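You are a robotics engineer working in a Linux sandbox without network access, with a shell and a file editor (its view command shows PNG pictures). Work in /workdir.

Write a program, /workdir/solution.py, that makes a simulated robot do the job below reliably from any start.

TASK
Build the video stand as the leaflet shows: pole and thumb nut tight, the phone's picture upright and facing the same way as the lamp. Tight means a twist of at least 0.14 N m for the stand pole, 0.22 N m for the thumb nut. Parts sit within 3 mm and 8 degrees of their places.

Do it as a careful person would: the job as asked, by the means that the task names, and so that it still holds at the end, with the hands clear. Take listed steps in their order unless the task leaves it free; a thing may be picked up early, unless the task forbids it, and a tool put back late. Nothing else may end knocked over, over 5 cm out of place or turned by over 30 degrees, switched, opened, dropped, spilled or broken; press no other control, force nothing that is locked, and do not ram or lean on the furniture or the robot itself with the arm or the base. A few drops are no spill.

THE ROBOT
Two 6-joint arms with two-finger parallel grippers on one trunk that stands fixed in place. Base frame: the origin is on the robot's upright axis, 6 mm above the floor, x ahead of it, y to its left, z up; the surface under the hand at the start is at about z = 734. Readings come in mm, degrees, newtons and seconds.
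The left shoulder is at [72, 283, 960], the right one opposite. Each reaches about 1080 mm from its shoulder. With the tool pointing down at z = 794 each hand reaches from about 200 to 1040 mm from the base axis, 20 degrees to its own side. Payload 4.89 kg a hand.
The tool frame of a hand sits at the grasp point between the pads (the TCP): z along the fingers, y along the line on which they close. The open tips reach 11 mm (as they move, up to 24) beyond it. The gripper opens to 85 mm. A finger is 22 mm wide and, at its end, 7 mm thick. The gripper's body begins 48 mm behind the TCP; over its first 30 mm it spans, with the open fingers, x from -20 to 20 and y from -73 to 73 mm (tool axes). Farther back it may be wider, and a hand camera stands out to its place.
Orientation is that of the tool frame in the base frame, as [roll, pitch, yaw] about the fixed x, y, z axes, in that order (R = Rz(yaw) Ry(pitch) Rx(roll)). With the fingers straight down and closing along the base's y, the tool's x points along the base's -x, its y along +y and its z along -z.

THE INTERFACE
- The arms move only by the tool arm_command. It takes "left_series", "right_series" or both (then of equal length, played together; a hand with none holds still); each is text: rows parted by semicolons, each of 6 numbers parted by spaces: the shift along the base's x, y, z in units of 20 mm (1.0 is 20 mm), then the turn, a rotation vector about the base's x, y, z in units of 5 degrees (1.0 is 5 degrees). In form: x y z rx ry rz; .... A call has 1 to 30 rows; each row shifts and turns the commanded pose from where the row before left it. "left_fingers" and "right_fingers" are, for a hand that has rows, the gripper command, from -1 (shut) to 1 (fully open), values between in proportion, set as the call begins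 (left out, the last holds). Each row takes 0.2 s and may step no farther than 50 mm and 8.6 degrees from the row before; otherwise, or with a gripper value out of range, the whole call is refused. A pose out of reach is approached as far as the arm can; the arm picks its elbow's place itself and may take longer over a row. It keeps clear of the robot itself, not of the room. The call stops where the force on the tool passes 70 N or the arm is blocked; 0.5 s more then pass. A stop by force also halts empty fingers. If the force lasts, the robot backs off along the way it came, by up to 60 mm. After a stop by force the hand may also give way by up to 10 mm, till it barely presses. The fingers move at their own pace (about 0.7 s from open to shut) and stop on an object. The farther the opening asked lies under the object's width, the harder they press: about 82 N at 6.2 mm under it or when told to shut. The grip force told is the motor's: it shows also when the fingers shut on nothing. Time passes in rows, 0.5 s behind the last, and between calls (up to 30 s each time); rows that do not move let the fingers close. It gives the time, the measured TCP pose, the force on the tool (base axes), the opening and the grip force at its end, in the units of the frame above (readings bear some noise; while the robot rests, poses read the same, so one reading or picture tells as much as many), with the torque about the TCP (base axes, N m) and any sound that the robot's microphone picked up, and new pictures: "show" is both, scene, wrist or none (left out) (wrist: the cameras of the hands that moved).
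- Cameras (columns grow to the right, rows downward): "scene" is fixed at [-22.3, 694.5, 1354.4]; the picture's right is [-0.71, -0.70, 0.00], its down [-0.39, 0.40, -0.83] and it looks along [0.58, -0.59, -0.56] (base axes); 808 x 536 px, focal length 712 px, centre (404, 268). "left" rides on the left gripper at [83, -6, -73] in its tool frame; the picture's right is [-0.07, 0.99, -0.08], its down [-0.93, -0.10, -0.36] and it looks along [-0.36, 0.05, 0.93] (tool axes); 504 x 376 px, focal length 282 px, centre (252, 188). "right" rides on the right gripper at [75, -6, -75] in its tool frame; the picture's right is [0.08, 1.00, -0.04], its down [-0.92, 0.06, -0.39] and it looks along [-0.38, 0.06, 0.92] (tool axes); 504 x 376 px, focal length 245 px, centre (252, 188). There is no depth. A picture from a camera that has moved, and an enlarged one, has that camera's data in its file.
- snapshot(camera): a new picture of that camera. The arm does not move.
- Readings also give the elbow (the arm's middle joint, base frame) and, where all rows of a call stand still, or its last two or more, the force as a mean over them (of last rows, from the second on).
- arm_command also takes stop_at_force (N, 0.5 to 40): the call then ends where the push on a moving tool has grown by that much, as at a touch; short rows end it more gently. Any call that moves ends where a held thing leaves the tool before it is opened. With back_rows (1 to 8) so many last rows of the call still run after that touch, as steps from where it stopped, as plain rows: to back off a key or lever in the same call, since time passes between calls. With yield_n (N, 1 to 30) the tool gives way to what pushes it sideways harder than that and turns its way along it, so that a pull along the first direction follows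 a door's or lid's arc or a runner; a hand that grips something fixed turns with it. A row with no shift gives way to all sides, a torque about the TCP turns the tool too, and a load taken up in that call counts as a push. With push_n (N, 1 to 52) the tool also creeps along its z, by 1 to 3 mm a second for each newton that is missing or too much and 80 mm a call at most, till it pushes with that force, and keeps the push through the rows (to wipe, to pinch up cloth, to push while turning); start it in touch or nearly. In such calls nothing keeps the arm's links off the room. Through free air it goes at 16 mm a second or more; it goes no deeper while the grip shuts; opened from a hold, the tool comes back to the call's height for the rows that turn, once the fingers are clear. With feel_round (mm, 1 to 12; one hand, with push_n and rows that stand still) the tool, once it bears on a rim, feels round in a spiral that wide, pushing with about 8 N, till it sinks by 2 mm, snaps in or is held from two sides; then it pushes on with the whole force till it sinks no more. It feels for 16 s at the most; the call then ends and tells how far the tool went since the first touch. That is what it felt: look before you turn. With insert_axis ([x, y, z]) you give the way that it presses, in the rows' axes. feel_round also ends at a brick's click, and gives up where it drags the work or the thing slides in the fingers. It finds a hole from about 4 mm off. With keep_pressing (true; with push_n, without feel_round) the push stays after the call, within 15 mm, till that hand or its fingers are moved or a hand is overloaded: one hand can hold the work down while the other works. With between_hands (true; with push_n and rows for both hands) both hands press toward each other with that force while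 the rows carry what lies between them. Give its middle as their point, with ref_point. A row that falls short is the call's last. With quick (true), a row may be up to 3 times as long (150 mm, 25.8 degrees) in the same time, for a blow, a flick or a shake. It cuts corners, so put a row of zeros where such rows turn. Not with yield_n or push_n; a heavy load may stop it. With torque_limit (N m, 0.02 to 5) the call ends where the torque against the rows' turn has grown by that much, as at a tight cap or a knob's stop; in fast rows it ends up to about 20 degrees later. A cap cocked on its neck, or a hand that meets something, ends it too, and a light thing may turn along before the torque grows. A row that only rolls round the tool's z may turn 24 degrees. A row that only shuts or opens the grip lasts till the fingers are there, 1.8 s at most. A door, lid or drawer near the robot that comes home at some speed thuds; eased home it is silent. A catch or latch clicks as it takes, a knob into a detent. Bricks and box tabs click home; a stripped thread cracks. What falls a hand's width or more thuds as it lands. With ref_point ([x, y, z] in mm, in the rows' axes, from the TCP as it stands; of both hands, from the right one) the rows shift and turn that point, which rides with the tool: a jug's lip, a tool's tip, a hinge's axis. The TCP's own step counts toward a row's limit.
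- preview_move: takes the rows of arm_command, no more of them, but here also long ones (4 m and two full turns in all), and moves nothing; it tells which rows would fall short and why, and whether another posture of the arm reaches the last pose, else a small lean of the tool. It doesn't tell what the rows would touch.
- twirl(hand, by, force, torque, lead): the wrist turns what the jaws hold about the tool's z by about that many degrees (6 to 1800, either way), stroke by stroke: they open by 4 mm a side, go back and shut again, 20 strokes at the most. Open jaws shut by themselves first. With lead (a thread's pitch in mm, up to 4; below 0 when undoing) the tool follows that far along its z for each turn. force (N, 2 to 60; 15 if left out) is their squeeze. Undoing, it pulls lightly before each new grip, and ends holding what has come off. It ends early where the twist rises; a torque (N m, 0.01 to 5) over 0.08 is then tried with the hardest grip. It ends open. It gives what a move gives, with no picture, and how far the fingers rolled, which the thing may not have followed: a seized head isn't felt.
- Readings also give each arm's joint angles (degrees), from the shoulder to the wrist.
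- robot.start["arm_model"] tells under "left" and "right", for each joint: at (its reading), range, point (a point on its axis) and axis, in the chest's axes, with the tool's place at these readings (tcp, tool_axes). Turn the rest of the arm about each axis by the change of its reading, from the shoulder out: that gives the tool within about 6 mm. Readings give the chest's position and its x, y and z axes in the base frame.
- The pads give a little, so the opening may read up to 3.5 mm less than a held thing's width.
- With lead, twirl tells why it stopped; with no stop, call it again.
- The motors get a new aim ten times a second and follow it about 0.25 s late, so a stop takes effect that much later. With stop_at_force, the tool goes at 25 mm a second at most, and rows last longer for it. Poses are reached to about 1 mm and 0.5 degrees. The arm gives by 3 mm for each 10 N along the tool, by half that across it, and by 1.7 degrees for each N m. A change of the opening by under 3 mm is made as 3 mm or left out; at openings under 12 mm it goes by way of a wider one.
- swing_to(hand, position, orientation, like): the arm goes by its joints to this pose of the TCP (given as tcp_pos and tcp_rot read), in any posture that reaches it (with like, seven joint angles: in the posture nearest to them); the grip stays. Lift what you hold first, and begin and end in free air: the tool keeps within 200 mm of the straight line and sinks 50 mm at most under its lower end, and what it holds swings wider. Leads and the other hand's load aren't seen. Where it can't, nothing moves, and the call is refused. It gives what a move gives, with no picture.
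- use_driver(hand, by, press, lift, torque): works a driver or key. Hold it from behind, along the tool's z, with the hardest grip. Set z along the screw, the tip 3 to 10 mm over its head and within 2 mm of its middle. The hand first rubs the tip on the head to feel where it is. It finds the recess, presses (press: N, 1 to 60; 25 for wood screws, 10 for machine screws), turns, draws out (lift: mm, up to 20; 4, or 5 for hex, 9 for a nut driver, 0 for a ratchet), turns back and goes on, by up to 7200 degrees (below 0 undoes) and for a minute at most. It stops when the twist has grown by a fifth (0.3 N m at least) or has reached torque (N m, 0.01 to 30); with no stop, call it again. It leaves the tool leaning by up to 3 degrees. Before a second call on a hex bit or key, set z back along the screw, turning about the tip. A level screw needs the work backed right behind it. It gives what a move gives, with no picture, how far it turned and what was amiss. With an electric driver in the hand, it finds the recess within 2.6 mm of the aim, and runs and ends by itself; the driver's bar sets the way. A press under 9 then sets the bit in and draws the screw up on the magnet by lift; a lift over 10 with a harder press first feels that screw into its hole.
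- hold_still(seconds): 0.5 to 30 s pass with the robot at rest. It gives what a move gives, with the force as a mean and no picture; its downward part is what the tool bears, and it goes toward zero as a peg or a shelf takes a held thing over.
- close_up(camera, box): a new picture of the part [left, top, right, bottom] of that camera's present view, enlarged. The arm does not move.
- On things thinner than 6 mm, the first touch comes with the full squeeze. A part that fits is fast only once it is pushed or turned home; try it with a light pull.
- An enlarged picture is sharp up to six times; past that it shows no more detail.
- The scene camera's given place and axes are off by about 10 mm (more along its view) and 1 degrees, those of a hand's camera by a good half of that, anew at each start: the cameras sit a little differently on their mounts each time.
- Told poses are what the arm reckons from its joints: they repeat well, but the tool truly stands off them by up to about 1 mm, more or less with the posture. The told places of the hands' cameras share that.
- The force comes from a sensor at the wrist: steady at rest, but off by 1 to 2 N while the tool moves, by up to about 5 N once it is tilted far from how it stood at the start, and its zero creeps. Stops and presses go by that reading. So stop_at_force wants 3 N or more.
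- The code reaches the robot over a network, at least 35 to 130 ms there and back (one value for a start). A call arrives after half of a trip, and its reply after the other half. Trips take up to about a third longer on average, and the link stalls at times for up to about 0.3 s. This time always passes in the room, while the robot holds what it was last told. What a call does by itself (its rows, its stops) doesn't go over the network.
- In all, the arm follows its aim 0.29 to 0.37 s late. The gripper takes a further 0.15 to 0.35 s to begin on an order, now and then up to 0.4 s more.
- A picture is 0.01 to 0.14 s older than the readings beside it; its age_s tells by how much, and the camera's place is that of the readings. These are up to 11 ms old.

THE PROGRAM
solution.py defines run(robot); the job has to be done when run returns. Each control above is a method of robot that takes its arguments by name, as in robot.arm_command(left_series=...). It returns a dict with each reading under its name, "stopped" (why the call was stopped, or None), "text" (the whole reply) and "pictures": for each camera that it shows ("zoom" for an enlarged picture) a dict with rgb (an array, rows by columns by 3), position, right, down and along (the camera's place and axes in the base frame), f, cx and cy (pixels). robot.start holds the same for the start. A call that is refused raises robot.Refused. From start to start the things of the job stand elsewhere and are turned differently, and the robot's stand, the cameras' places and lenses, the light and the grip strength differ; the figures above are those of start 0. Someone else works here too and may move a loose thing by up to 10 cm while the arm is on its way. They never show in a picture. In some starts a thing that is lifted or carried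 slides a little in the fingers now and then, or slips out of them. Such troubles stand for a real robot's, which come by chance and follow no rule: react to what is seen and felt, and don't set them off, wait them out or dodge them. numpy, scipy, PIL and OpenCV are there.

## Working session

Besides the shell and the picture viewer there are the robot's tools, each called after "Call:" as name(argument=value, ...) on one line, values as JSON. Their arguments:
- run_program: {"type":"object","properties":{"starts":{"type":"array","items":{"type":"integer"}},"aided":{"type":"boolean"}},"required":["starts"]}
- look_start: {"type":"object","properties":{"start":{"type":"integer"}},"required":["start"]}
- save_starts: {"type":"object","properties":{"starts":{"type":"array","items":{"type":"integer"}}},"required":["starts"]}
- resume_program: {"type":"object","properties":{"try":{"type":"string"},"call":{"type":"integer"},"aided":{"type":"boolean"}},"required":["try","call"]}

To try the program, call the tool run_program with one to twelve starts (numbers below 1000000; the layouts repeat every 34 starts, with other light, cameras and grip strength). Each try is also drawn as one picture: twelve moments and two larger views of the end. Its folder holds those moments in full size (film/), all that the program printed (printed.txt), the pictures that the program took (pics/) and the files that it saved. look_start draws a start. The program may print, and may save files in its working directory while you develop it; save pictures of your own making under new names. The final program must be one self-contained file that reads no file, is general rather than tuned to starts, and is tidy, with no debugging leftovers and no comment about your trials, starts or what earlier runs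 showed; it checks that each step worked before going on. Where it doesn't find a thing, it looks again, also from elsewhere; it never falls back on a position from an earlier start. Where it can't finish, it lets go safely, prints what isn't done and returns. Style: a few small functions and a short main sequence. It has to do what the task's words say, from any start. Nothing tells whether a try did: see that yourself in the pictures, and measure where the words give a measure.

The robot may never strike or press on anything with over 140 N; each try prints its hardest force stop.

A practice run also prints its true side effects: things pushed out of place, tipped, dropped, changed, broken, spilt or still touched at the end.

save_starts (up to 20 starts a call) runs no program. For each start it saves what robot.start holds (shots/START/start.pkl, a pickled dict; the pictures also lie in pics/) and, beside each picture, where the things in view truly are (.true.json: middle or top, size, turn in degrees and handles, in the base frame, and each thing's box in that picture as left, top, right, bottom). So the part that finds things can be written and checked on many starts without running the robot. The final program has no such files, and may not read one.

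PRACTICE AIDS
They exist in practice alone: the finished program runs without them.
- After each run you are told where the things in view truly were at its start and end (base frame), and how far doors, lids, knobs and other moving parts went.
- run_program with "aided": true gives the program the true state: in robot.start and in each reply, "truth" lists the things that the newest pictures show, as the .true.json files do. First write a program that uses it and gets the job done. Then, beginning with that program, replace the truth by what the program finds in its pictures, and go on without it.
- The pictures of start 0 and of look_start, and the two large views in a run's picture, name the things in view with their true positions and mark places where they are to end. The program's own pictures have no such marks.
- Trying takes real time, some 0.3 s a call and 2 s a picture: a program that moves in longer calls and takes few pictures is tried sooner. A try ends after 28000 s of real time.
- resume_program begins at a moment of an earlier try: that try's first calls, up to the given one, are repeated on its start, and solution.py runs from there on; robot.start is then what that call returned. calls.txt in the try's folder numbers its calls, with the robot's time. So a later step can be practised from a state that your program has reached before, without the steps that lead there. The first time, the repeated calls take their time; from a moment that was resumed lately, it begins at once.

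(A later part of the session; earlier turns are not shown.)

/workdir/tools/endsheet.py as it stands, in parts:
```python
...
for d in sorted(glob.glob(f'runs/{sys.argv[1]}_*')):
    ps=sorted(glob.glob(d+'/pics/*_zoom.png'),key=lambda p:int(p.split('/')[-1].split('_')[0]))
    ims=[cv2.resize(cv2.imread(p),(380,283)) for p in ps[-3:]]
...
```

View /workdir/runs/041_start115290/film.png

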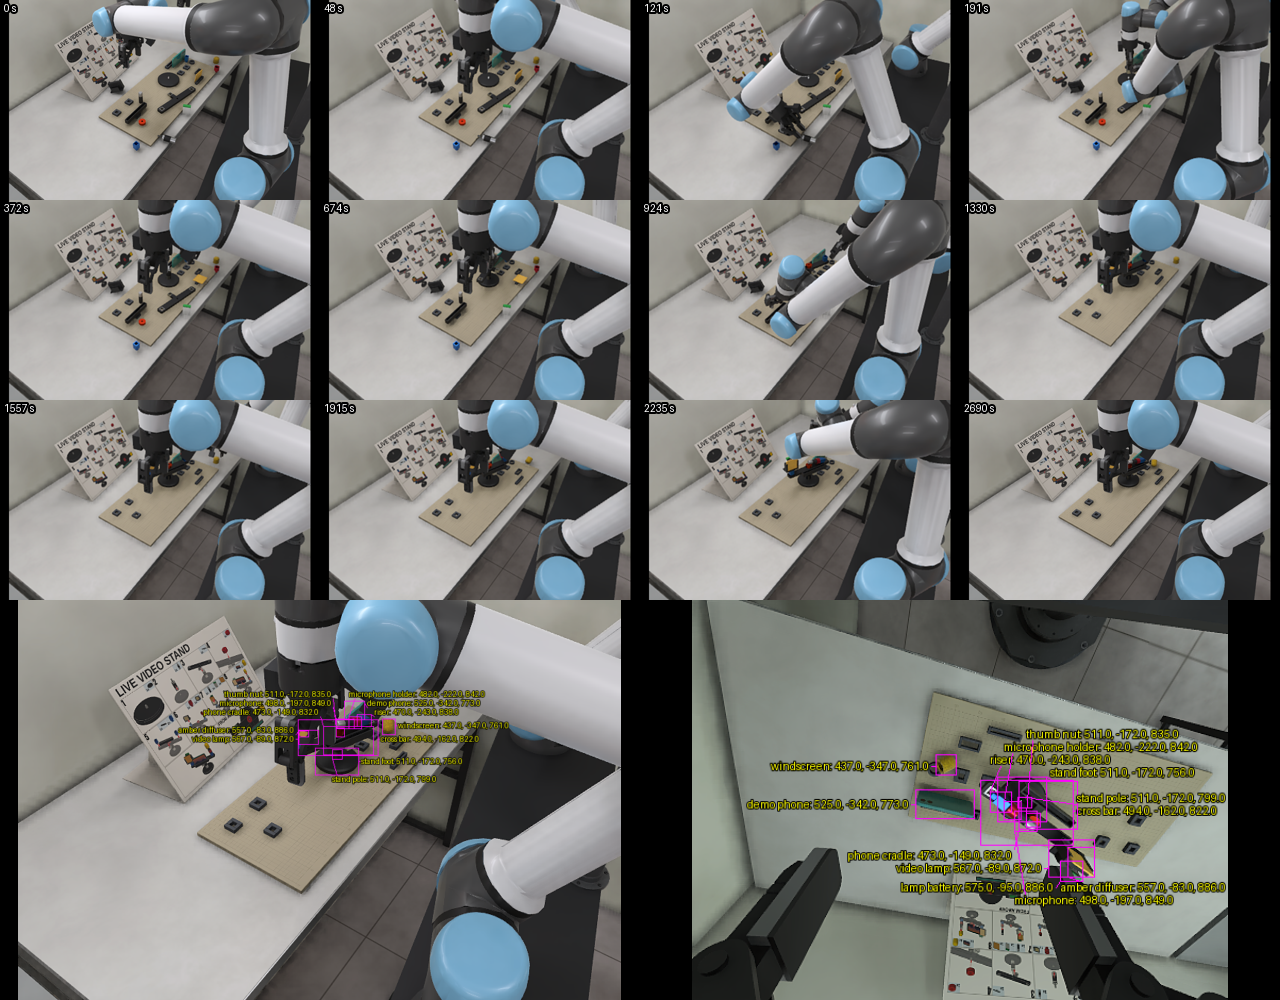

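```bash
cd /workdir && cat src/c_arm.py src/b_parts.py
```

```text
# ---------------------------------------------------------------- the arms

OPEN = 85
LINK_RADIUS = 62
PARKS = (330, 340, 1180), (330, 390, 1340), (640, 400, 1220)
GIVE = 0.3      # how far the arm gives for each newton along the tool


def tip_reach(opening):
    """How far the finger tips reach beyond the TCP; they swing forward as they shut."""
    return np.sqrt(57 ** 2 - (opening / 2 - 5.2) ** 2) - 32.3


@lru_cache(maxsize=None)
def hand_shape(*openings):
    """The room that the hand takes, in the tool frame, as its fingers move between these openings."""
    def finger(opening):
        y, z = opening / 2, tip_reach(opening)
        return [np.r_[box(11, (y, y + 7), (z - 38, z - 3)), box(8, (y, y + 7), (z - 38, z))],
                box(8, (y + 7, y + 14), (z - 38, z - 5)),
                np.r_[box(20, (y + 1, y + 18), (z - 52, z - 36)), box(15, (y + 1, y + 34), (z - 58, z - 42)),
                      box(20, (y / 3, 57 + y / 2), (-90, -66))]]
    links = [np.vstack(corners) for corners in zip(*map(finger, openings))]
    body = [box(22, 44, (-100, -46)), rod((42, -310), (42, -96))[::4], box((-58, -30), 22, (-122, -76)),
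            box((64, 106), 25, (-122, -74)), box((30, 80), 15, (-130, -102))]
    return Shape(*[(DARK, corners) for corners in links + [link * (1, -1, 1) for link in links] + body])


def camera_pose(picture):
    axes = np.array([picture["right"], picture["down"], picture["along"]]).T
    return pose(picture["position"], Rotation.from_matrix(axes).as_rotvec(degrees=True))


class Arm:
    def __init__(self, robot, side):
        start = robot.start
        self.robot, self.side, self.sign = robot, side, 1 if side == "left" else -1
        self.model = {key: np.array(value, float) for key, value in start["arm_model"][side].items()}
        self.chest = pose(start["chest position"])
        self.aim = None             # the commanded pose, from which the next rows count
        self.load = None            # the thing in the fingers
        self.hold = None            # its pose in the tool frame
        self.grip = 0               # the opening at which the fingers met it
        self.source = None          # its pose at that time
        self.first_hold = None      # the same in the tool frame
        self.barred = []            # poses that are not to be tried again
        self.read(start)
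        self.parks = [pose(np.multiply(place, (1, self.sign, 1)), Y * 180) for place in PARKS]
        self.parked_links = [self.links(joints) for joints in map(self.solve, self.parks) if joints is not None]
        self.mount = inv(self.tool) @ camera_pose(start["pictures"][side])
        self.focal = start["pictures"][side]["f"]
        self.mount_error = np.eye(4)
        self.white = None           # the camera's colour cast

    @property
    def hand(self):
        return hand_shape(round(self.opening))

    @property
    def busy(self):
        return self.load is not None

    @property
    def eye(self):
        return (self.tool @ self.mount)[:3, 3]

    @property
    def roll(self):
        """The wrist's angle, counted about the tool's z."""
        return self.joints[6] * np.sign(self.model["axis"][6] @ self.model["tool_axes"][2])

    @property
    def bodies(self):
        """The hand and its load, each with its frame on the tool."""
        return [(self.hand, np.eye(4))] + ([(self.load.shape, inv(self.tool) @ self.load.frame)] if self.load else [])

    def read(self, reply):
        position, angles, joints, self.force, self.moment, self.opening = (reply[f"{self.side}_{key}"] for key in (
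            "tcp_pos", "tcp_rot", "joint angles", "wrist_force", "moment", "opening"))
        self.tool = pose(position, Rotation.from_euler("xyz", angles, degrees=True).as_rotvec(degrees=True))
        self.joints = np.array(joints)
        if self.aim is None or reply["stopped"] or not self.near(self.aim):
            self.aim = self.tool
        if self.load:
            self.load.pose = self.tool @ self.hold
            if self.opening < max(self.grip - 3.7, 0.4 * self.grip):
                lost, self.load = self.load, None
                raise Setback(f"the {lost.name} slipped out of the fingers")
        return reply

    def near(self, goal):
        return alike(self.tool, goal, 4, 2)

    def avoids(self, goal):
        return any(alike(goal, barred, 45, 12) for barred in self.barred)

    def follow(self, poses, opening=None, **options):
        """Runs the tool through these poses, a row each; tells why it was stopped, if it was."""
        if opening is not None:
            options[f"{self.side}_fingers"] = float(np.clip(2 * opening / OPEN - 1, -1, 1))
        for first in range(0, len(poses), 30):
            part = poses[first:first + 30]
            rows = [np.r_[(b[:3, 3] - a[:3, 3]) / 20, turn_between(a, b) / 5] for a, b in zip([self.aim] + part, part)]
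            series = "; ".join(" ".join(f"{value:.5f}" for value in row) for row in rows)
            self.aim = part[-1]
            reply = self.read(self.robot.arm_command(**{f"{self.side}_series": series}, **options))
            if self.aim is not part[-1] or "push_n" in options:
                self.aim = self.tool
                break
        return reply["stopped"]

    def move(self, goal, step=45, **options):
        return self.follow(line(self.aim, goal, step) + [goal], **options)

    def reach(self, goal, **options):
        """Moves to the goal and, unless stopped, takes up what the joints' play leaves of the way."""
        for _ in range(0 if self.move(goal, **options) else 3):
            left = (goal - self.tool)[:3, 3]
            if alike(self.tool, goal, 10, 3) and norm(left * (1, 1, 0.3)) > 0.35:
                self.move(pose(0.8 * left) @ self.aim)

    def fingers(self, opening):
        return self.follow([self.aim], opening)

    def take(self, part, hold):
        self.load, self.hold, self.grip, self.source, self.first_hold = part, hold, self.opening, part.pose, hold

    def ease(self):
        """Takes off what is left of a downward push."""
        self.move(pose(Z * GIVE * self.force[2]) @ self.aim)
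        self.aim = self.tool

    def forward(self, joints):
        """The tool's pose, and a point on each joint's axis with that axis."""
        frame, points, axes = self.chest, [], []
        for point, axis, angle in zip(self.model["point"], self.model["axis"], joints - self.model["at"]):
            points.append(put(frame, point))
            axes.append(frame[:3, :3] @ axis)
            joint = pose(point, axis * angle)
            joint[:3, 3] -= joint[:3, :3] @ point
            frame = frame @ joint
        tool = frame @ pose(self.model["tcp"])
        tool[:3, :3] = tool[:3, :3] @ self.model["tool_axes"].T
        return tool, np.array(points), np.array(axes)

    def solve(self, goal, seed=None):
        """Joint angles that reach the goal in the arm's usual posture, well within their ranges, or None."""
        joints = np.array(self.model["at"] if seed is None else seed)
        for _ in range(25):
            tool, points, axes = self.forward(joints)
            error = np.r_[goal[:3, 3] - tool[:3, 3], 300 * cv2.Rodrigues(goal[:3, :3] @ tool[:3, :3].T)[0][:, 0]]
            if norm(error) < 1:
                if seed is None:
                    joints[6] = (joints[6] + 180) % 360 - 180
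                low, high = self.model["range"].T
                within = ((joints > low + 7) & (joints < high - 7)) | (low == high)
                return joints if within.all() and 20 < joints[5] < 160 and joints[3] > 15 else None
            jacobian = np.r_[np.cross(axes, tool[:3, 3] - points).T, 300 * axes.T]
            step = np.degrees(np.linalg.solve(jacobian.T @ jacobian + 10 * np.eye(7), jacobian.T @ error))
            joints += step * min(1, 30 / np.abs(step).max())
        return None

    def can_yield(self, other, tool, joints):
        """Whether this arm can be parked clear of the other one in that pose."""
        return any(min(other.hand.gap(put(inv(tool), balls)).min(), cdist(other.links(joints), balls).min() - LINK_RADIUS)
                   > LINK_RADIUS + 18 for balls in self.parked_links)

    def links(self, joints):
        """Centres of balls that cover the arm from the shoulder to the wrist."""
        _, points, axes = self.forward(joints)
        shoulder, elbow, wrist, knuckle = points[[1, 3, 4, 5]]
        beside = elbow + axes[1] * ((shoulder - elbow) @ axes[1])
        chain = [shoulder, beside, elbow, wrist, knuckle, points[6] + axes[6] * ((knuckle - points[6]) @ axes[6])]
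        return np.vstack([np.linspace(a, b, int(norm(b - a) / 45) + 2) for a, b in zip(chain, chain[1:])])


# ---------------------------------------------------------------- the parts
# Each model has its origin under its middle or peg, z up and -y to the front. All of a set share one size factor.

DARK, PALE, BEIGE, BLUE, RED, YELLOW, GREEN, ANY = range(8)
ROUND = 15      # the step in which a round part's turn about its own axis is tried
BOARD_HALF, BOARD_TOP = np.array([330, 150]), 12
PEG = box(5.9, 5.9, (0, 11))
BAR_SOCKETS = (-105, 0), (105, 0), (0, -48)
BOARD_SOCKETS = (-268, 90), (-178, 90), (-228, 5), (168, 5), (230, 5)


@dataclass(frozen=True)
class Grip:
    point: tuple            # lies between the pads
    width: float
    yaws: tuple             # lines on which the fingers may close; 0 is the part's x
    depths: tuple           # how far the tips may reach past the point, best first
    squeeze: float = 8      # how far under the width the fingers are told to go
    roll: float = 0         # 90 where the fingers close along the part's z instead of its y


@dataclass(frozen=True)
class Kind:
    shape: Shape                # the colour of its first solid is what the search goes by
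    symmetry: int = 360         # the turn about z after which it looks the same
    rests: tuple = ((0, 0),)    # the tilts about x and y in which it lies still
    grips: tuple = ()
    depth: float = 0            # how far it sinks into or over its seat
    torque: float = 0           # the N m from which it is tight, if it has a thread
    twins: tuple = ()           # turns about its middle after which it looks much the same
    crispness: float = 1        # how clearly its edges show


def rounded(x, y, z, radius):
    """A plate in the x-z plane with round corners."""
    cuts = radius * (1 - np.sin(np.radians([0, 30, 60, 90])))
    return np.vstack([box(x - a, y, (z[0] + b, z[1] - b)) for a, b in zip(cuts, cuts[::-1])])


ALL_ROUND = tuple(range(0, 180, ROUND))
ON_ANY_SIDE = (0, 0), (90, 0), (180, 0)

BOARD = Kind(Shape(
    (BEIGE, box(*BOARD_HALF, (0, BOARD_TOP))), (ANY, rod((16, 12), (16, 24), at=(292, 5))),
    (ANY, box(23.5, 11.6, (12, 24), (232, -70))), (ANY, box(72.6, 11.8, (12, 26), (232, 94))),
    (ANY, box(36.5, 7, (12, 24), (168, -110))), *[(ANY, box(15.5, 15.5, (12, 23.5), at)) for at in BOARD_SOCKETS],
    *[(ANY, patch(7.3, 7.3, 23.5, at)) for at in BOARD_SOCKETS]))
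BOARD_OUTLINE = Kind(Shape((BEIGE, np.r_[box(*BOARD_HALF, (5, 11.8)), box(*BOARD_HALF - 0.2, (5, 12))])))
LEAFLET = Kind(Shape(
    (RED, spot(9.7, 0.04, (105.5, 45.4))), (YELLOW, spot(9.7, 0.04, (167.5, 45.4))), (DARK, spot(34.2, 0, (105.5, 45.4))),
    (ANY, box(210, (0, 297), (-2, 0)))), rests=((60, 0),))
FOOT = Kind(Shape(
    (DARK, rod((58, 2), (58, 12), (54, 16))), (ANY, rod((4, 16), (4, 26), (3, 28)))), ROUND)
POLE = Kind(Shape(
    (DARK, rod((13.1, 22), (13.1, 50))), (PALE, rod((13, 0), (13, 22))), (PALE, rod((13, 50), (13, 58), (12, 59))),
    (ANY, rod((4, 59), (4, 80), (3, 81)))), ROUND, ((0, 0), (90, 0)),
    (Grip((0, 0, 38), 26, ALL_ROUND, (12, 6, 2), squeeze=26),), depth=10, torque=0.14)
BAR = Kind(Shape(
    (DARK, rounded(123, (0, 12), (-16, 16), 6)[:, [0, 2, 1]]), (DARK, box(10, (-38, -16), (0, 12))),
    (ANY, box(10, (-58, -38), (0, 12))), (ANY, spot(4.2, 12)),
    *[(ANY, patch(half, half, 12, at)) for at in BAR_SOCKETS for half in (10, 7.2)]),
    grips=tuple(Grip((x, 0, 6), 32, (90,), (4,)) for x in (26, -26, 45, -45)), depth=22)
NUT = Kind(Shape(
    (RED, rod((15.9, 4), (15.9, 16))), (RED, rod((10, 0), (10, 4))), (ANY, spot(4.3, 16))), ROUND, (*ON_ANY_SIDE, (28, 0)),
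    (Grip((0, 0, 10), 31, ALL_ROUND, (5, 3, 1), squeeze=31),), depth=10, torque=0.22, twins=(X * 180,))
RISER = Kind(Shape(
    (BLUE, box(10, 10, (11, 39.5))), (BLUE, PEG), (ANY, patch(7.25, 7.25, 39.5))), 90, ON_ANY_SIDE,
    (Grip((0, 0, 28), 20, (0, 90), (10, 5, 1)),), depth=11)
CRADLE = Kind(Shape(
    (DARK, box(70.4, 8.55, (11, 31.6))), (DARK, PEG), (DARK, patch(67.8, 6, 31.6))), 180, (*ON_ANY_SIDE, (50, 0), (0, 9)),
    (*[Grip((x, 0, 21.3), 17.1, (90,), (7, 3)) for x in (0, 20, -20)],
     *[Grip((x, 0, 21.3), 20.6, (90,), (6, 2), roll=90) for x in (30, -30, 45, -45)]), depth=11)
HOLDER = Kind(Shape(
    (RED, rod((14, 14), (14, 35), (8, 11))), (ANY, spot(11.9, 35)), (RED, box(5.4, 5.4, (1, 11))),
    (RED, np.r_[box(5.9, 4.9, (1, 11)), box(4.9, 5.9, (1, 11)), box(4.9, 4.9, (0, 11))])), 90, (*ON_ANY_SIDE, (60, 0), (44, 44)),
    (Grip((0, 0, 25), 28, ALL_ROUND, (9, 5, 2)),), depth=11, twins=(Z * 22, Z * 45, Z * 68))
LAMP = Kind(Shape(
    (DARK, box(21, (6, 23.7), (14, 40))), (DARK, box(35, 6, (14, 60))), (DARK, box(35, (-13, 23.7), (11, 14))),
    (DARK, PEG), (DARK, patch(19.6, (7.4, 22.5), 40)), (PALE, box(29.3, (-6.02, -5.99), (17.5, 57.5))),
    *[(DARK, box(4, (-13, -10.5), (14, 60), (x, 0))) for x in (31, -31)],
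    *[(DARK, box(1.7, (-10.5, -6), (14, 58), (x, 0))) for x in (33.3, -33.3)]),
    rests=((0, 0), (21, 0), (-31, 0), (93, 0), (-90, 0), (-131, 0), (180, 0), (0, 21), (0, -21), (0, 90), (0, -90)),
    grips=(Grip((0, 0, 40), 70, (0,), (10, 5, 0)), Grip((0, 0, 52), 12, (90,), (9,)),
           *[Grip((x, 0, 35.5), 49, (90,), (8, 4), roll=90) for x in (20, -20)]), depth=11)
MICROPHONE = Kind(Shape(
    (DARK, rod((10, 1), (10, 44))), (PALE, rod((10, 44), (10, 62), (8, 65)))), ROUND, ON_ANY_SIDE,
    (Grip((0, 0, 48), 20, ALL_ROUND, (10, 5, 1)),), depth=18)
BATTERY = Kind(Shape(
    (GREEN, np.r_[box(17.7, 5, (50, 57)), box(16.7, 6, (50, 57)), box(16.7, 5, (50, 58))]),
    (ANY, np.r_[box(17.7, 5, (0, 50)), box(16.7, 6, (0, 50))])), 180, (*ON_ANY_SIDE, (0, 90)),
    (Grip((0, 0, 46), 35.4, (0,), (6, 2, -1.5)), Grip((0, 0, 46), 12, (90,), (8, -1.5))), depth=24)
DIFFUSER = Kind(Shape(
    (YELLOW, np.r_[box(31, 1.5, (3, 54)), box(28, 1.5, (0, 57))])), 180, ((0, 0), (90, 0)),
    (Grip((0, 0, 51), 3, (90,), (3,)), Grip((0, 0, 16), 62, (0,), (0.5,))), depth=44)
WINDSCREEN = Kind(Shape(
    (YELLOW, rod((16.5, 0), (16.5, 29), (13, 34), (6, 37)))), ROUND, (*ON_ANY_SIDE, (28, 0)),
    (Grip((0, 0, 25), 33, ALL_ROUND, (8, 4), squeeze=4),), depth=26, crispness=0.7)
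PHONE = Kind(Shape(
    (GREEN, rounded(66, 4.2, (0, 64), 7)), (ANY, box(62, (-4.22, -4.19), (3, 61)))), 360, ((0, 0), (90, 0), (-90, 0)),
    (Grip((0, 0, 50), 8.4, (90,), (10,), squeeze=5), *[Grip((x, 0, 32), 64, (90,), (2.5,), roll=90) for x in (40, -40)]),
    depth=14, twins=(Z * 180,))


@dataclass(eq=False)
class Thing:
    name: str
    kind: Kind
    parent: "Thing" = None      # what it is fitted to
    seat: tuple = None          # where its origin then lies on that
    play: int = 360             # the step of the turns about z in which it may sit there
    pose: np.ndarray = None     # None while its place is not known
    size: float = 1.0
    fitted: bool = False

    @property
    def shape(self):
        return self.kind.shape

    @property
    def frame(self):
        """Takes points of the model to the base frame."""
        return self.pose * (self.size, self.size, self.size, 1)

    @property
    def middle(self):
        return put(self.frame, self.shape.middle)

    def seats(self):
        """All poses in which it sits properly on its parent."""
        return [self.parent.pose @ pose(np.multiply(self.seat, self.size), Z * turn) for turn in range(0, 360, self.play)]


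def kit():
    """The parts in the leaflet's order."""
    foot = Thing("stand foot", FOOT, fitted=True)
    pole = Thing("stand pole", POLE, foot, (0, 0, 18.2), ROUND)
    bar = Thing("cross bar", BAR, pole, (0, 0, 59), ROUND)
    nut = Thing("thumb nut", NUT, pole, (0, 0, 71), ROUND)
    lamp_riser = Thing("lamp's riser", RISER, bar, (*BAR_SOCKETS[0], 1), 90)
    mic_riser = Thing("microphone's riser", RISER, bar, (*BAR_SOCKETS[1], 1), 90)
    cradle = Thing("phone cradle", CRADLE, bar, (*BAR_SOCKETS[2], 1), 180)
    holder = Thing("microphone holder", HOLDER, mic_riser, (0, 0, 28.5), 90)
    lamp = Thing("video lamp", LAMP, lamp_riser, (0, 0, 28.5))
    microphone = Thing("microphone", MICROPHONE, holder, (0, 0, 17), ROUND)
    diffuser = Thing("amber diffuser", DIFFUSER, lamp, (0, -8.3, 16), 180)
    battery = Thing("lamp battery", BATTERY, lamp, (0, 15, 16), 180)
    windscreen = Thing("windscreen", WINDSCREEN, microphone, (0, 0, 38.5), ROUND)
    phone = Thing("demo phone", PHONE, cradle, (0, 0, 17.6))
    return [foot, pole, bar, nut, lamp_riser, mic_riser, cradle, holder, lamp, microphone, diffuser, battery,
            windscreen, phone]
```

```bash
cd /workdir && cat > tools/sheet2.py <<'E'
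import sys,glob,cv2,numpy as np
d=glob.glob(f'runs/{sys.argv[1]}*')[0]; out=sys.argv[2]; ids=sys.argv[3:]
ims=[]
for i in ids:
    p=glob.glob(f'{d}/pics/{int(i):03d}_*.png')[0]
    im=cv2.resize(cv2.imread(p),(390,291)); cv2.putText(im,i,(5,20),0,.6,(0,255,255),2); ims.append(im)
while len(ims)%4: ims.append(ims[0]*0)
cv2.imwrite(f'view/{out}.png',np.vstack([np.hstack(ims[k:k+4]) for k in range(0,len(ims),4)]))
E
python tools/sheet2.py 041_start115290 f1 927 930 934 947 948 954 955 963 966 969 973 977 989 990 1008 1011 1014 1017 1020 1023; awk '$1>=895 && $1<=965' runs/041_start115290/calls.txt | cut -c1-200 | paste - - - 
```

```text
895 1742.6 s arm_command	896 1746.2 s arm_command	897 1747.3 s hold_still
898 1751.4 s arm_command	899 1752.5 s hold_still	900 1752.6 s close_up
901 1752.7 s close_up	902 1754.9 s arm_command	903 1758.2 s arm_command
904 1759.5 s arm_command	905 1761.2 s arm_command	906 1763.0 s arm_command
907 1765.4 s arm_command	908 1766.5 s hold_still	909 1766.6 s close_up
910 1769.6 s arm_command	911 1770.7 s hold_still	912 1770.8 s close_up
913 1774.4 s arm_command	914 1775.5 s hold_still	915 1775.5 s close_up
916 1779.9 s arm_command	917 1782.7 s arm_command	918 1783.8 s hold_still
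919 1783.9 s close_up	920 1787.9 s arm_command	921 1790.0 s arm_command
922 1791.0 s hold_still	923 1791.4 s close_up	924 1792.5 s arm_command
925 1793.6 s arm_command	926 1794.8 s arm_command	927 1796.0 s arm_command
928 1798.2 s arm_command	929 1799.6 s arm_command	930 1801.9 s arm_command
931 1805.6 s arm_command	932 1806.7 s hold_still	933 1811.1 s arm_command
934 1812.2 s hold_still	935 1812.3 s close_up	936 1812.4 s close_up
937 1815.0 s arm_command	938 1816.1 s arm_command	939 1817.2 s arm_command
940 1818.3 s arm_command	941 1823.7 s arm_command	942 1825.0 s arm_command
943 1826.7 s arm_command	944 1828.4 s arm_command	945 1829.8 s arm_command
946 1830.9 s hold_still	947 1837.2 s arm_command	948 1839.2 s arm_command
949 1841.1 s arm_command	950 1845.8 s arm_command	951 1847.8 s arm_command
952 1848.9 s hold_still	953 1849.0 s close_up	954 1852.0 s arm_command
955 1853.1 s hold_still	956 1853.2 s close_up	957 1857.0 s arm_command
958 1858.1 s hold_still	959 1858.2 s close_up	960 1861.2 s arm_command
961 1862.3 s hold_still	962 1862.4 s close_up	963 1866.0 s arm_command
964 1867.1 s hold_still	965 1867.1 s close_up	
```

View /workdir/view/f1.png

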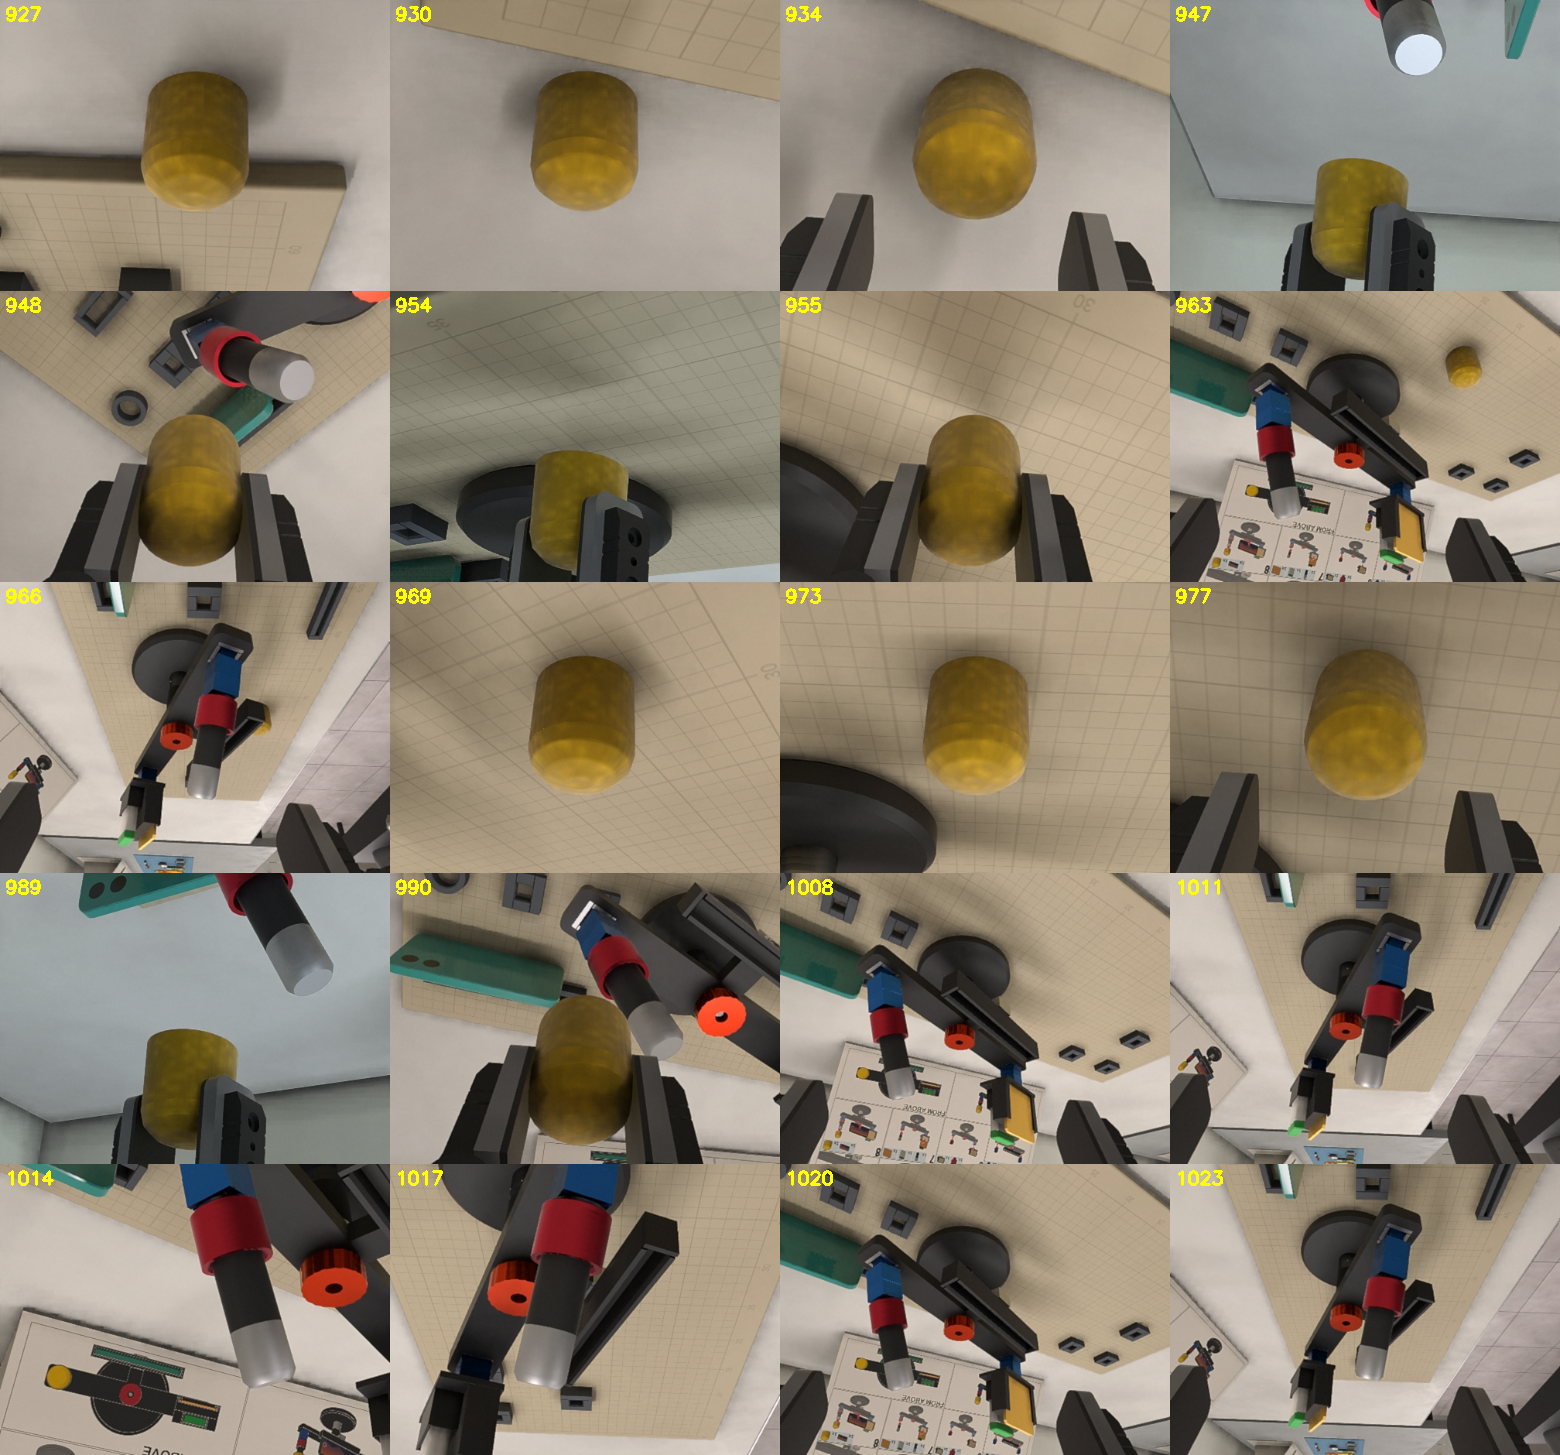

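```bash
cd /workdir && python tools/sheet2.py 041_start115290 f2 819 820 824 827 830 833 839 848 849 862 865 868 872 875 878 882; awk '$1>=770 && $1<=835' runs/041_start115290/calls.txt | cut -c1-200 | paste - - - ; cat runs/041_start115290/pics/848_zoom.json; ls runs/041_start181431/pics/*.png | sed 's/.*\///' | sort -n | awk 'NR>160' | tr '\n' ' ' | sed 's/_zoom.png//g'
```

```text
770 1528.0 s arm_command	771 1532.2 s arm_command	772 1533.3 s hold_still
773 1533.4 s close_up	774 1536.4 s arm_command	775 1537.5 s hold_still
776 1537.6 s close_up	777 1541.8 s arm_command	778 1542.9 s hold_still
779 1543.0 s close_up	780 1549.5 s arm_command	781 1550.5 s hold_still
782 1550.7 s close_up	783 1555.9 s arm_command	784 1557.5 s arm_command
785 1561.3 s arm_command	786 1562.4 s hold_still	787 1562.5 s close_up
788 1563.7 s arm_command	789 1565.7 s arm_command	790 1567.1 s arm_command
791 1569.4 s arm_command	792 1572.6 s arm_command	793 1573.7 s hold_still
794 1578.2 s arm_command	795 1579.3 s hold_still	796 1579.3 s close_up
797 1579.5 s close_up	798 1581.9 s arm_command	799 1587.2 s arm_command
800 1588.6 s arm_command	801 1590.3 s arm_command	802 1591.7 s arm_command
803 1593.3 s arm_command	804 1594.4 s hold_still	805 1600.8 s arm_command
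806 1602.7 s arm_command	807 1604.4 s arm_command	808 1607.1 s arm_command
809 1608.2 s hold_still	810 1608.3 s close_up	811 1611.3 s arm_command
812 1612.4 s hold_still	813 1612.5 s close_up	814 1616.2 s arm_command
815 1617.3 s hold_still	816 1617.3 s close_up	817 1622.0 s arm_command
818 1625.0 s arm_command	819 1626.1 s hold_still	820 1626.2 s close_up
821 1629.7 s arm_command	822 1630.8 s hold_still	823 1630.9 s close_up
824 1633.9 s arm_command	825 1635.0 s hold_still	826 1635.1 s close_up
827 1638.7 s arm_command	828 1639.8 s hold_still	829 1639.9 s close_up
830 1642.9 s arm_command	831 1644.0 s hold_still	832 1644.1 s close_up
833 1651.3 s arm_command	834 1654.5 s arm_command	835 1655.6 s hold_still
{"position": [278.0, -105.5, 1052.5], "right": [0.6295, 0.774, -0.0683], "down": [0.3631, -0.2153, 0.9066], "along": [0.6869, -0.5955, -0.4165], "f": 996.7, "cx": 246.8, "cy": 235.6, "age_s": 0.028}703 707 710 713 716 719 728 731 734 737 740 744 747 750 759 762 765 768 771 774 777 781 790 793 796 799 802 805 808 811 821 824 827 830 833 836 839 842 851 854 857 861 864 867 871 874 879 890 891 899 900 903 909 912 915 918 922 925 928 931 935 938 941 945 950 953 956 
```

View /workdir/view/f2.png

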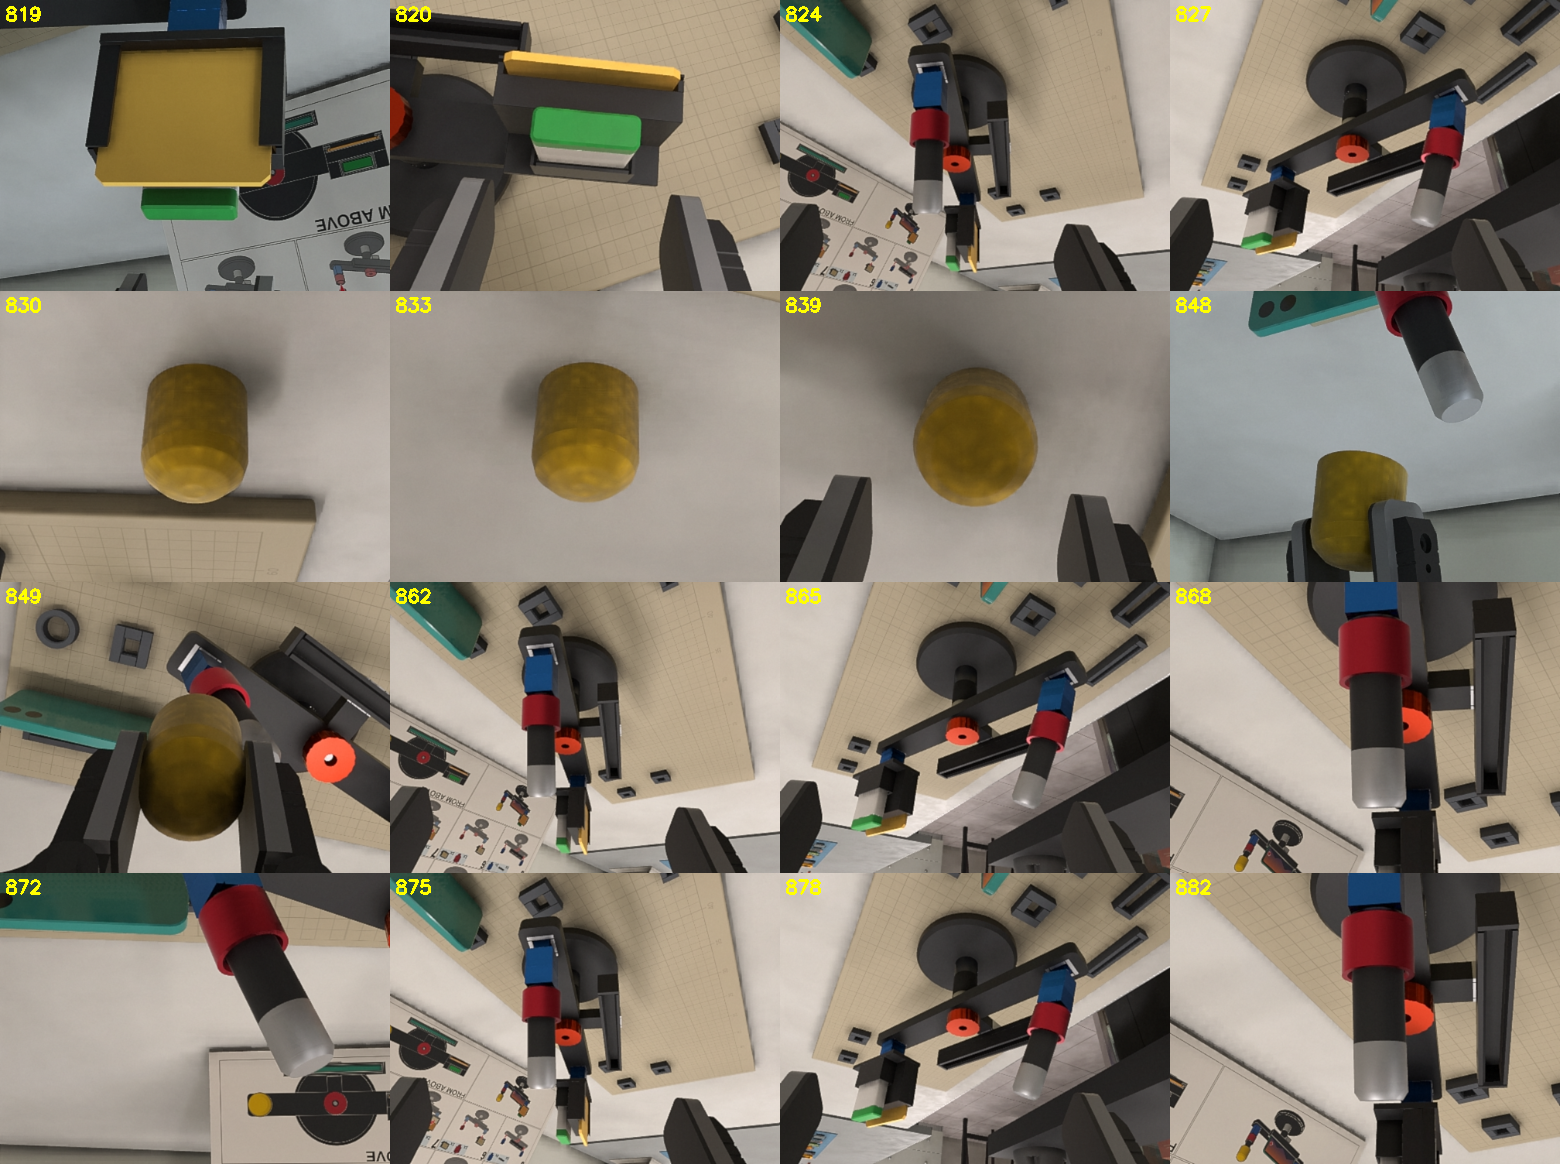

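```bash
cd /workdir && ls runs/041_start115290/pics/*.png | sed 's/.*\///' | sort -n | awk 'NR>100 && NR<=152' | tr '\n' ' ' | sed 's/_zoom.png//g' > /tmp/ids; cat /tmp/ids; python tools/sheet2.py 041_start115290 f3 $(cat /tmp/ids | tr ' ' '\n' | tail -28 | head -24)
```

```text
459 464 474 475 483 484 489 492 495 498 503 512 513 522 523 527 530 533 536 541 552 553 561 562 565 568 572 575 580 593 594 599 600 604 607 610 614 618 632 633 636 651 652 662 663 666 669 673 676 681 691 694 
```

View /workdir/view/f3.png

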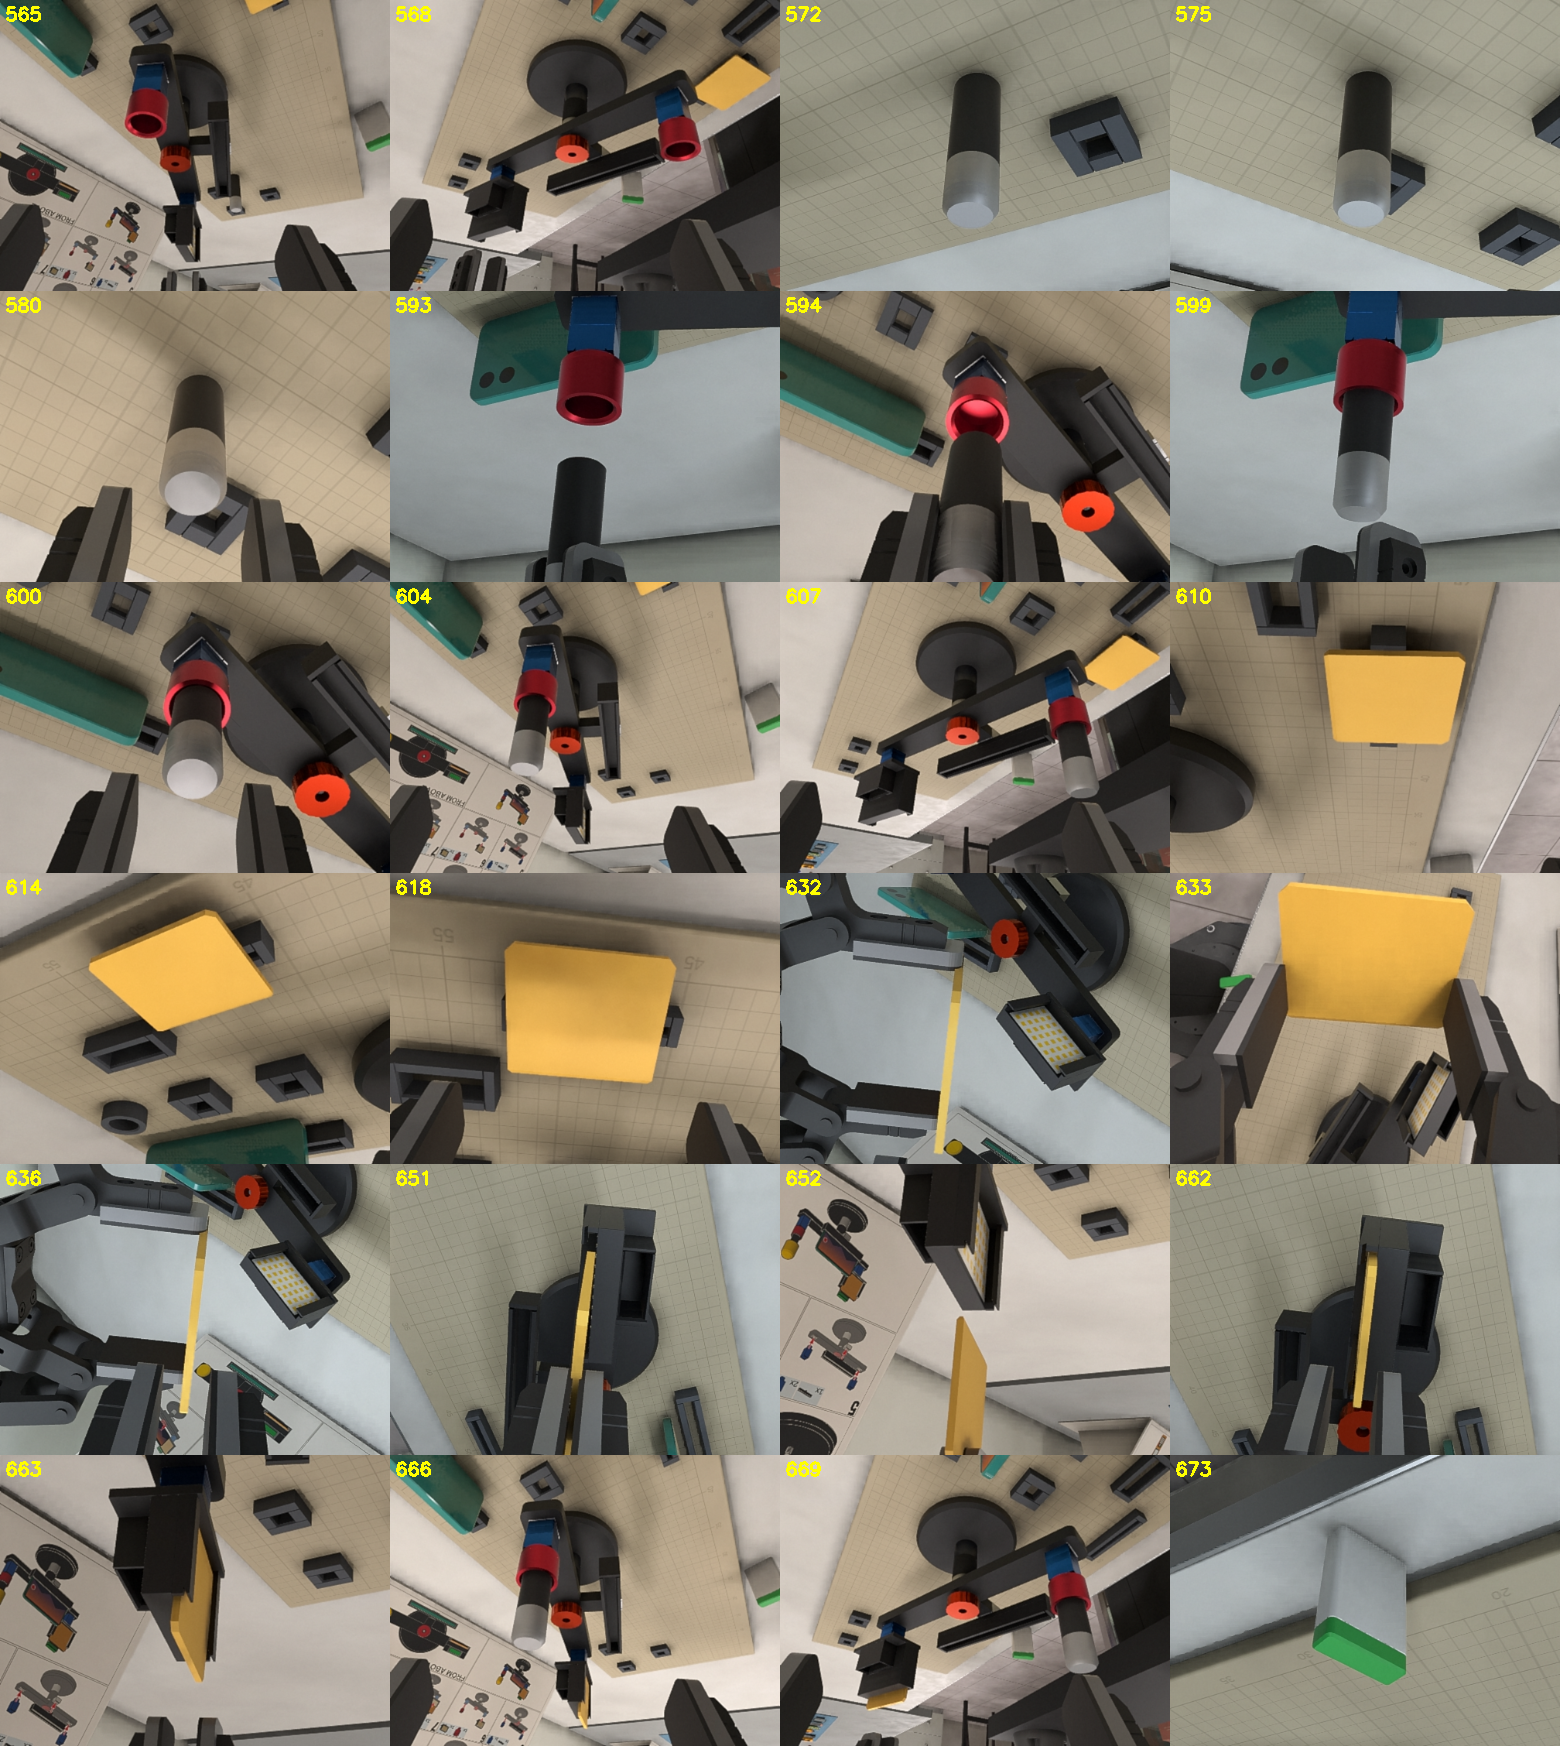

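```bash
cd /workdir && python tools/sheet2.py 041_start115290 f4 676 681 691 694 698 701 743 746 751 757 764 771 777 783 789 792 797 810 811 819; awk '$1>=635 && $1<=770' runs/041_start115290/calls.txt | cut -c1-200 | sed 's/ s / /; s/arm_command/A/; s/hold_still/H/; s/close_up/C/' | paste - - - - - - - -
```

```text
635 1302.6 A	636 1304.7 A	637 1306.6 A	638 1308.9 A	639 1313.9 A	640 1315.6 A	641 1319.4 A	642 1320.5 H
643 1320.6 C	644 1323.6 A	645 1324.7 H	646 1324.8 C	647 1328.7 A	648 1329.8 H	649 1329.9 C	650 1332.9 A
651 1334.0 H	652 1334.1 C	653 1341.8 A	654 1345.2 A	655 1346.3 H	656 1346.4 C	657 1346.5 C	658 1346.6 C
659 1346.7 C	660 1350.9 A	661 1352.0 H	662 1352.1 C	663 1352.2 C	664 1352.3 C	665 1352.4 C	666 1359.3 A
667 1360.2 A	668 1361.3 H	669 1361.4 C	670 1361.5 C	671 1361.6 C	672 1361.7 C	673 1365.3 A	674 1367.7 A
675 1368.8 H	676 1368.9 C	677 1369.0 C	678 1369.1 C	679 1369.2 C	680 1373.3 A	681 1374.3 H	682 1374.4 C
683 1374.5 C	684 1374.7 C	685 1374.8 C	686 1381.2 A	687 1382.3 H	688 1382.4 C	689 1382.5 C	690 1382.6 C
691 1382.7 C	692 1389.8 A	693 1390.9 H	694 1391.0 C	695 1393.8 A	696 1394.9 H	697 1395.0 C	698 1404.4 A
699 1408.4 A	700 1409.7 H	701 1409.8 C	702 1409.9 C	703 1410.0 C	704 1410.1 C	705 1414.1 A	706 1415.2 H
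707 1415.3 C	708 1415.4 C	709 1415.5 C	710 1415.6 C	711 1422.5 A	712 1423.4 A	713 1424.5 H	714 1424.6 C
715 1424.7 C	716 1424.8 C	717 1424.9 C	718 1428.3 A	719 1431.5 A	720 1432.6 H	721 1432.7 C	722 1432.8 C
723 1432.9 C	724 1433.0 C	725 1437.3 A	726 1438.4 H	727 1438.5 C	728 1438.5 C	729 1438.6 C	730 1438.8 C
731 1445.6 A	732 1446.7 H	733 1447.0 C	734 1447.0 C	735 1447.2 C	736 1447.3 C	737 1454.6 A	738 1455.7 H
739 1455.8 C	740 1462.3 A	741 1463.4 H	742 1463.5 C	743 1465.3 A	744 1473.2 A	745 1475.9 A	746 1477.0 H
747 1477.1 C	748 1478.2 A	749 1479.4 A	750 1481.4 A	751 1483.6 A	752 1485.9 A	753 1493.7 A	754 1498.8 A
755 1505.5 A	756 1506.5 H	757 1510.0 A	758 1511.1 H	759 1511.2 C	760 1511.3 C	761 1514.0 A	762 1515.1 A
763 1516.2 A	764 1517.3 A	765 1522.2 A	766 1523.5 A	767 1525.2 A	768 1525.3 C	769 1525.4 C	770 1528.0 A
```

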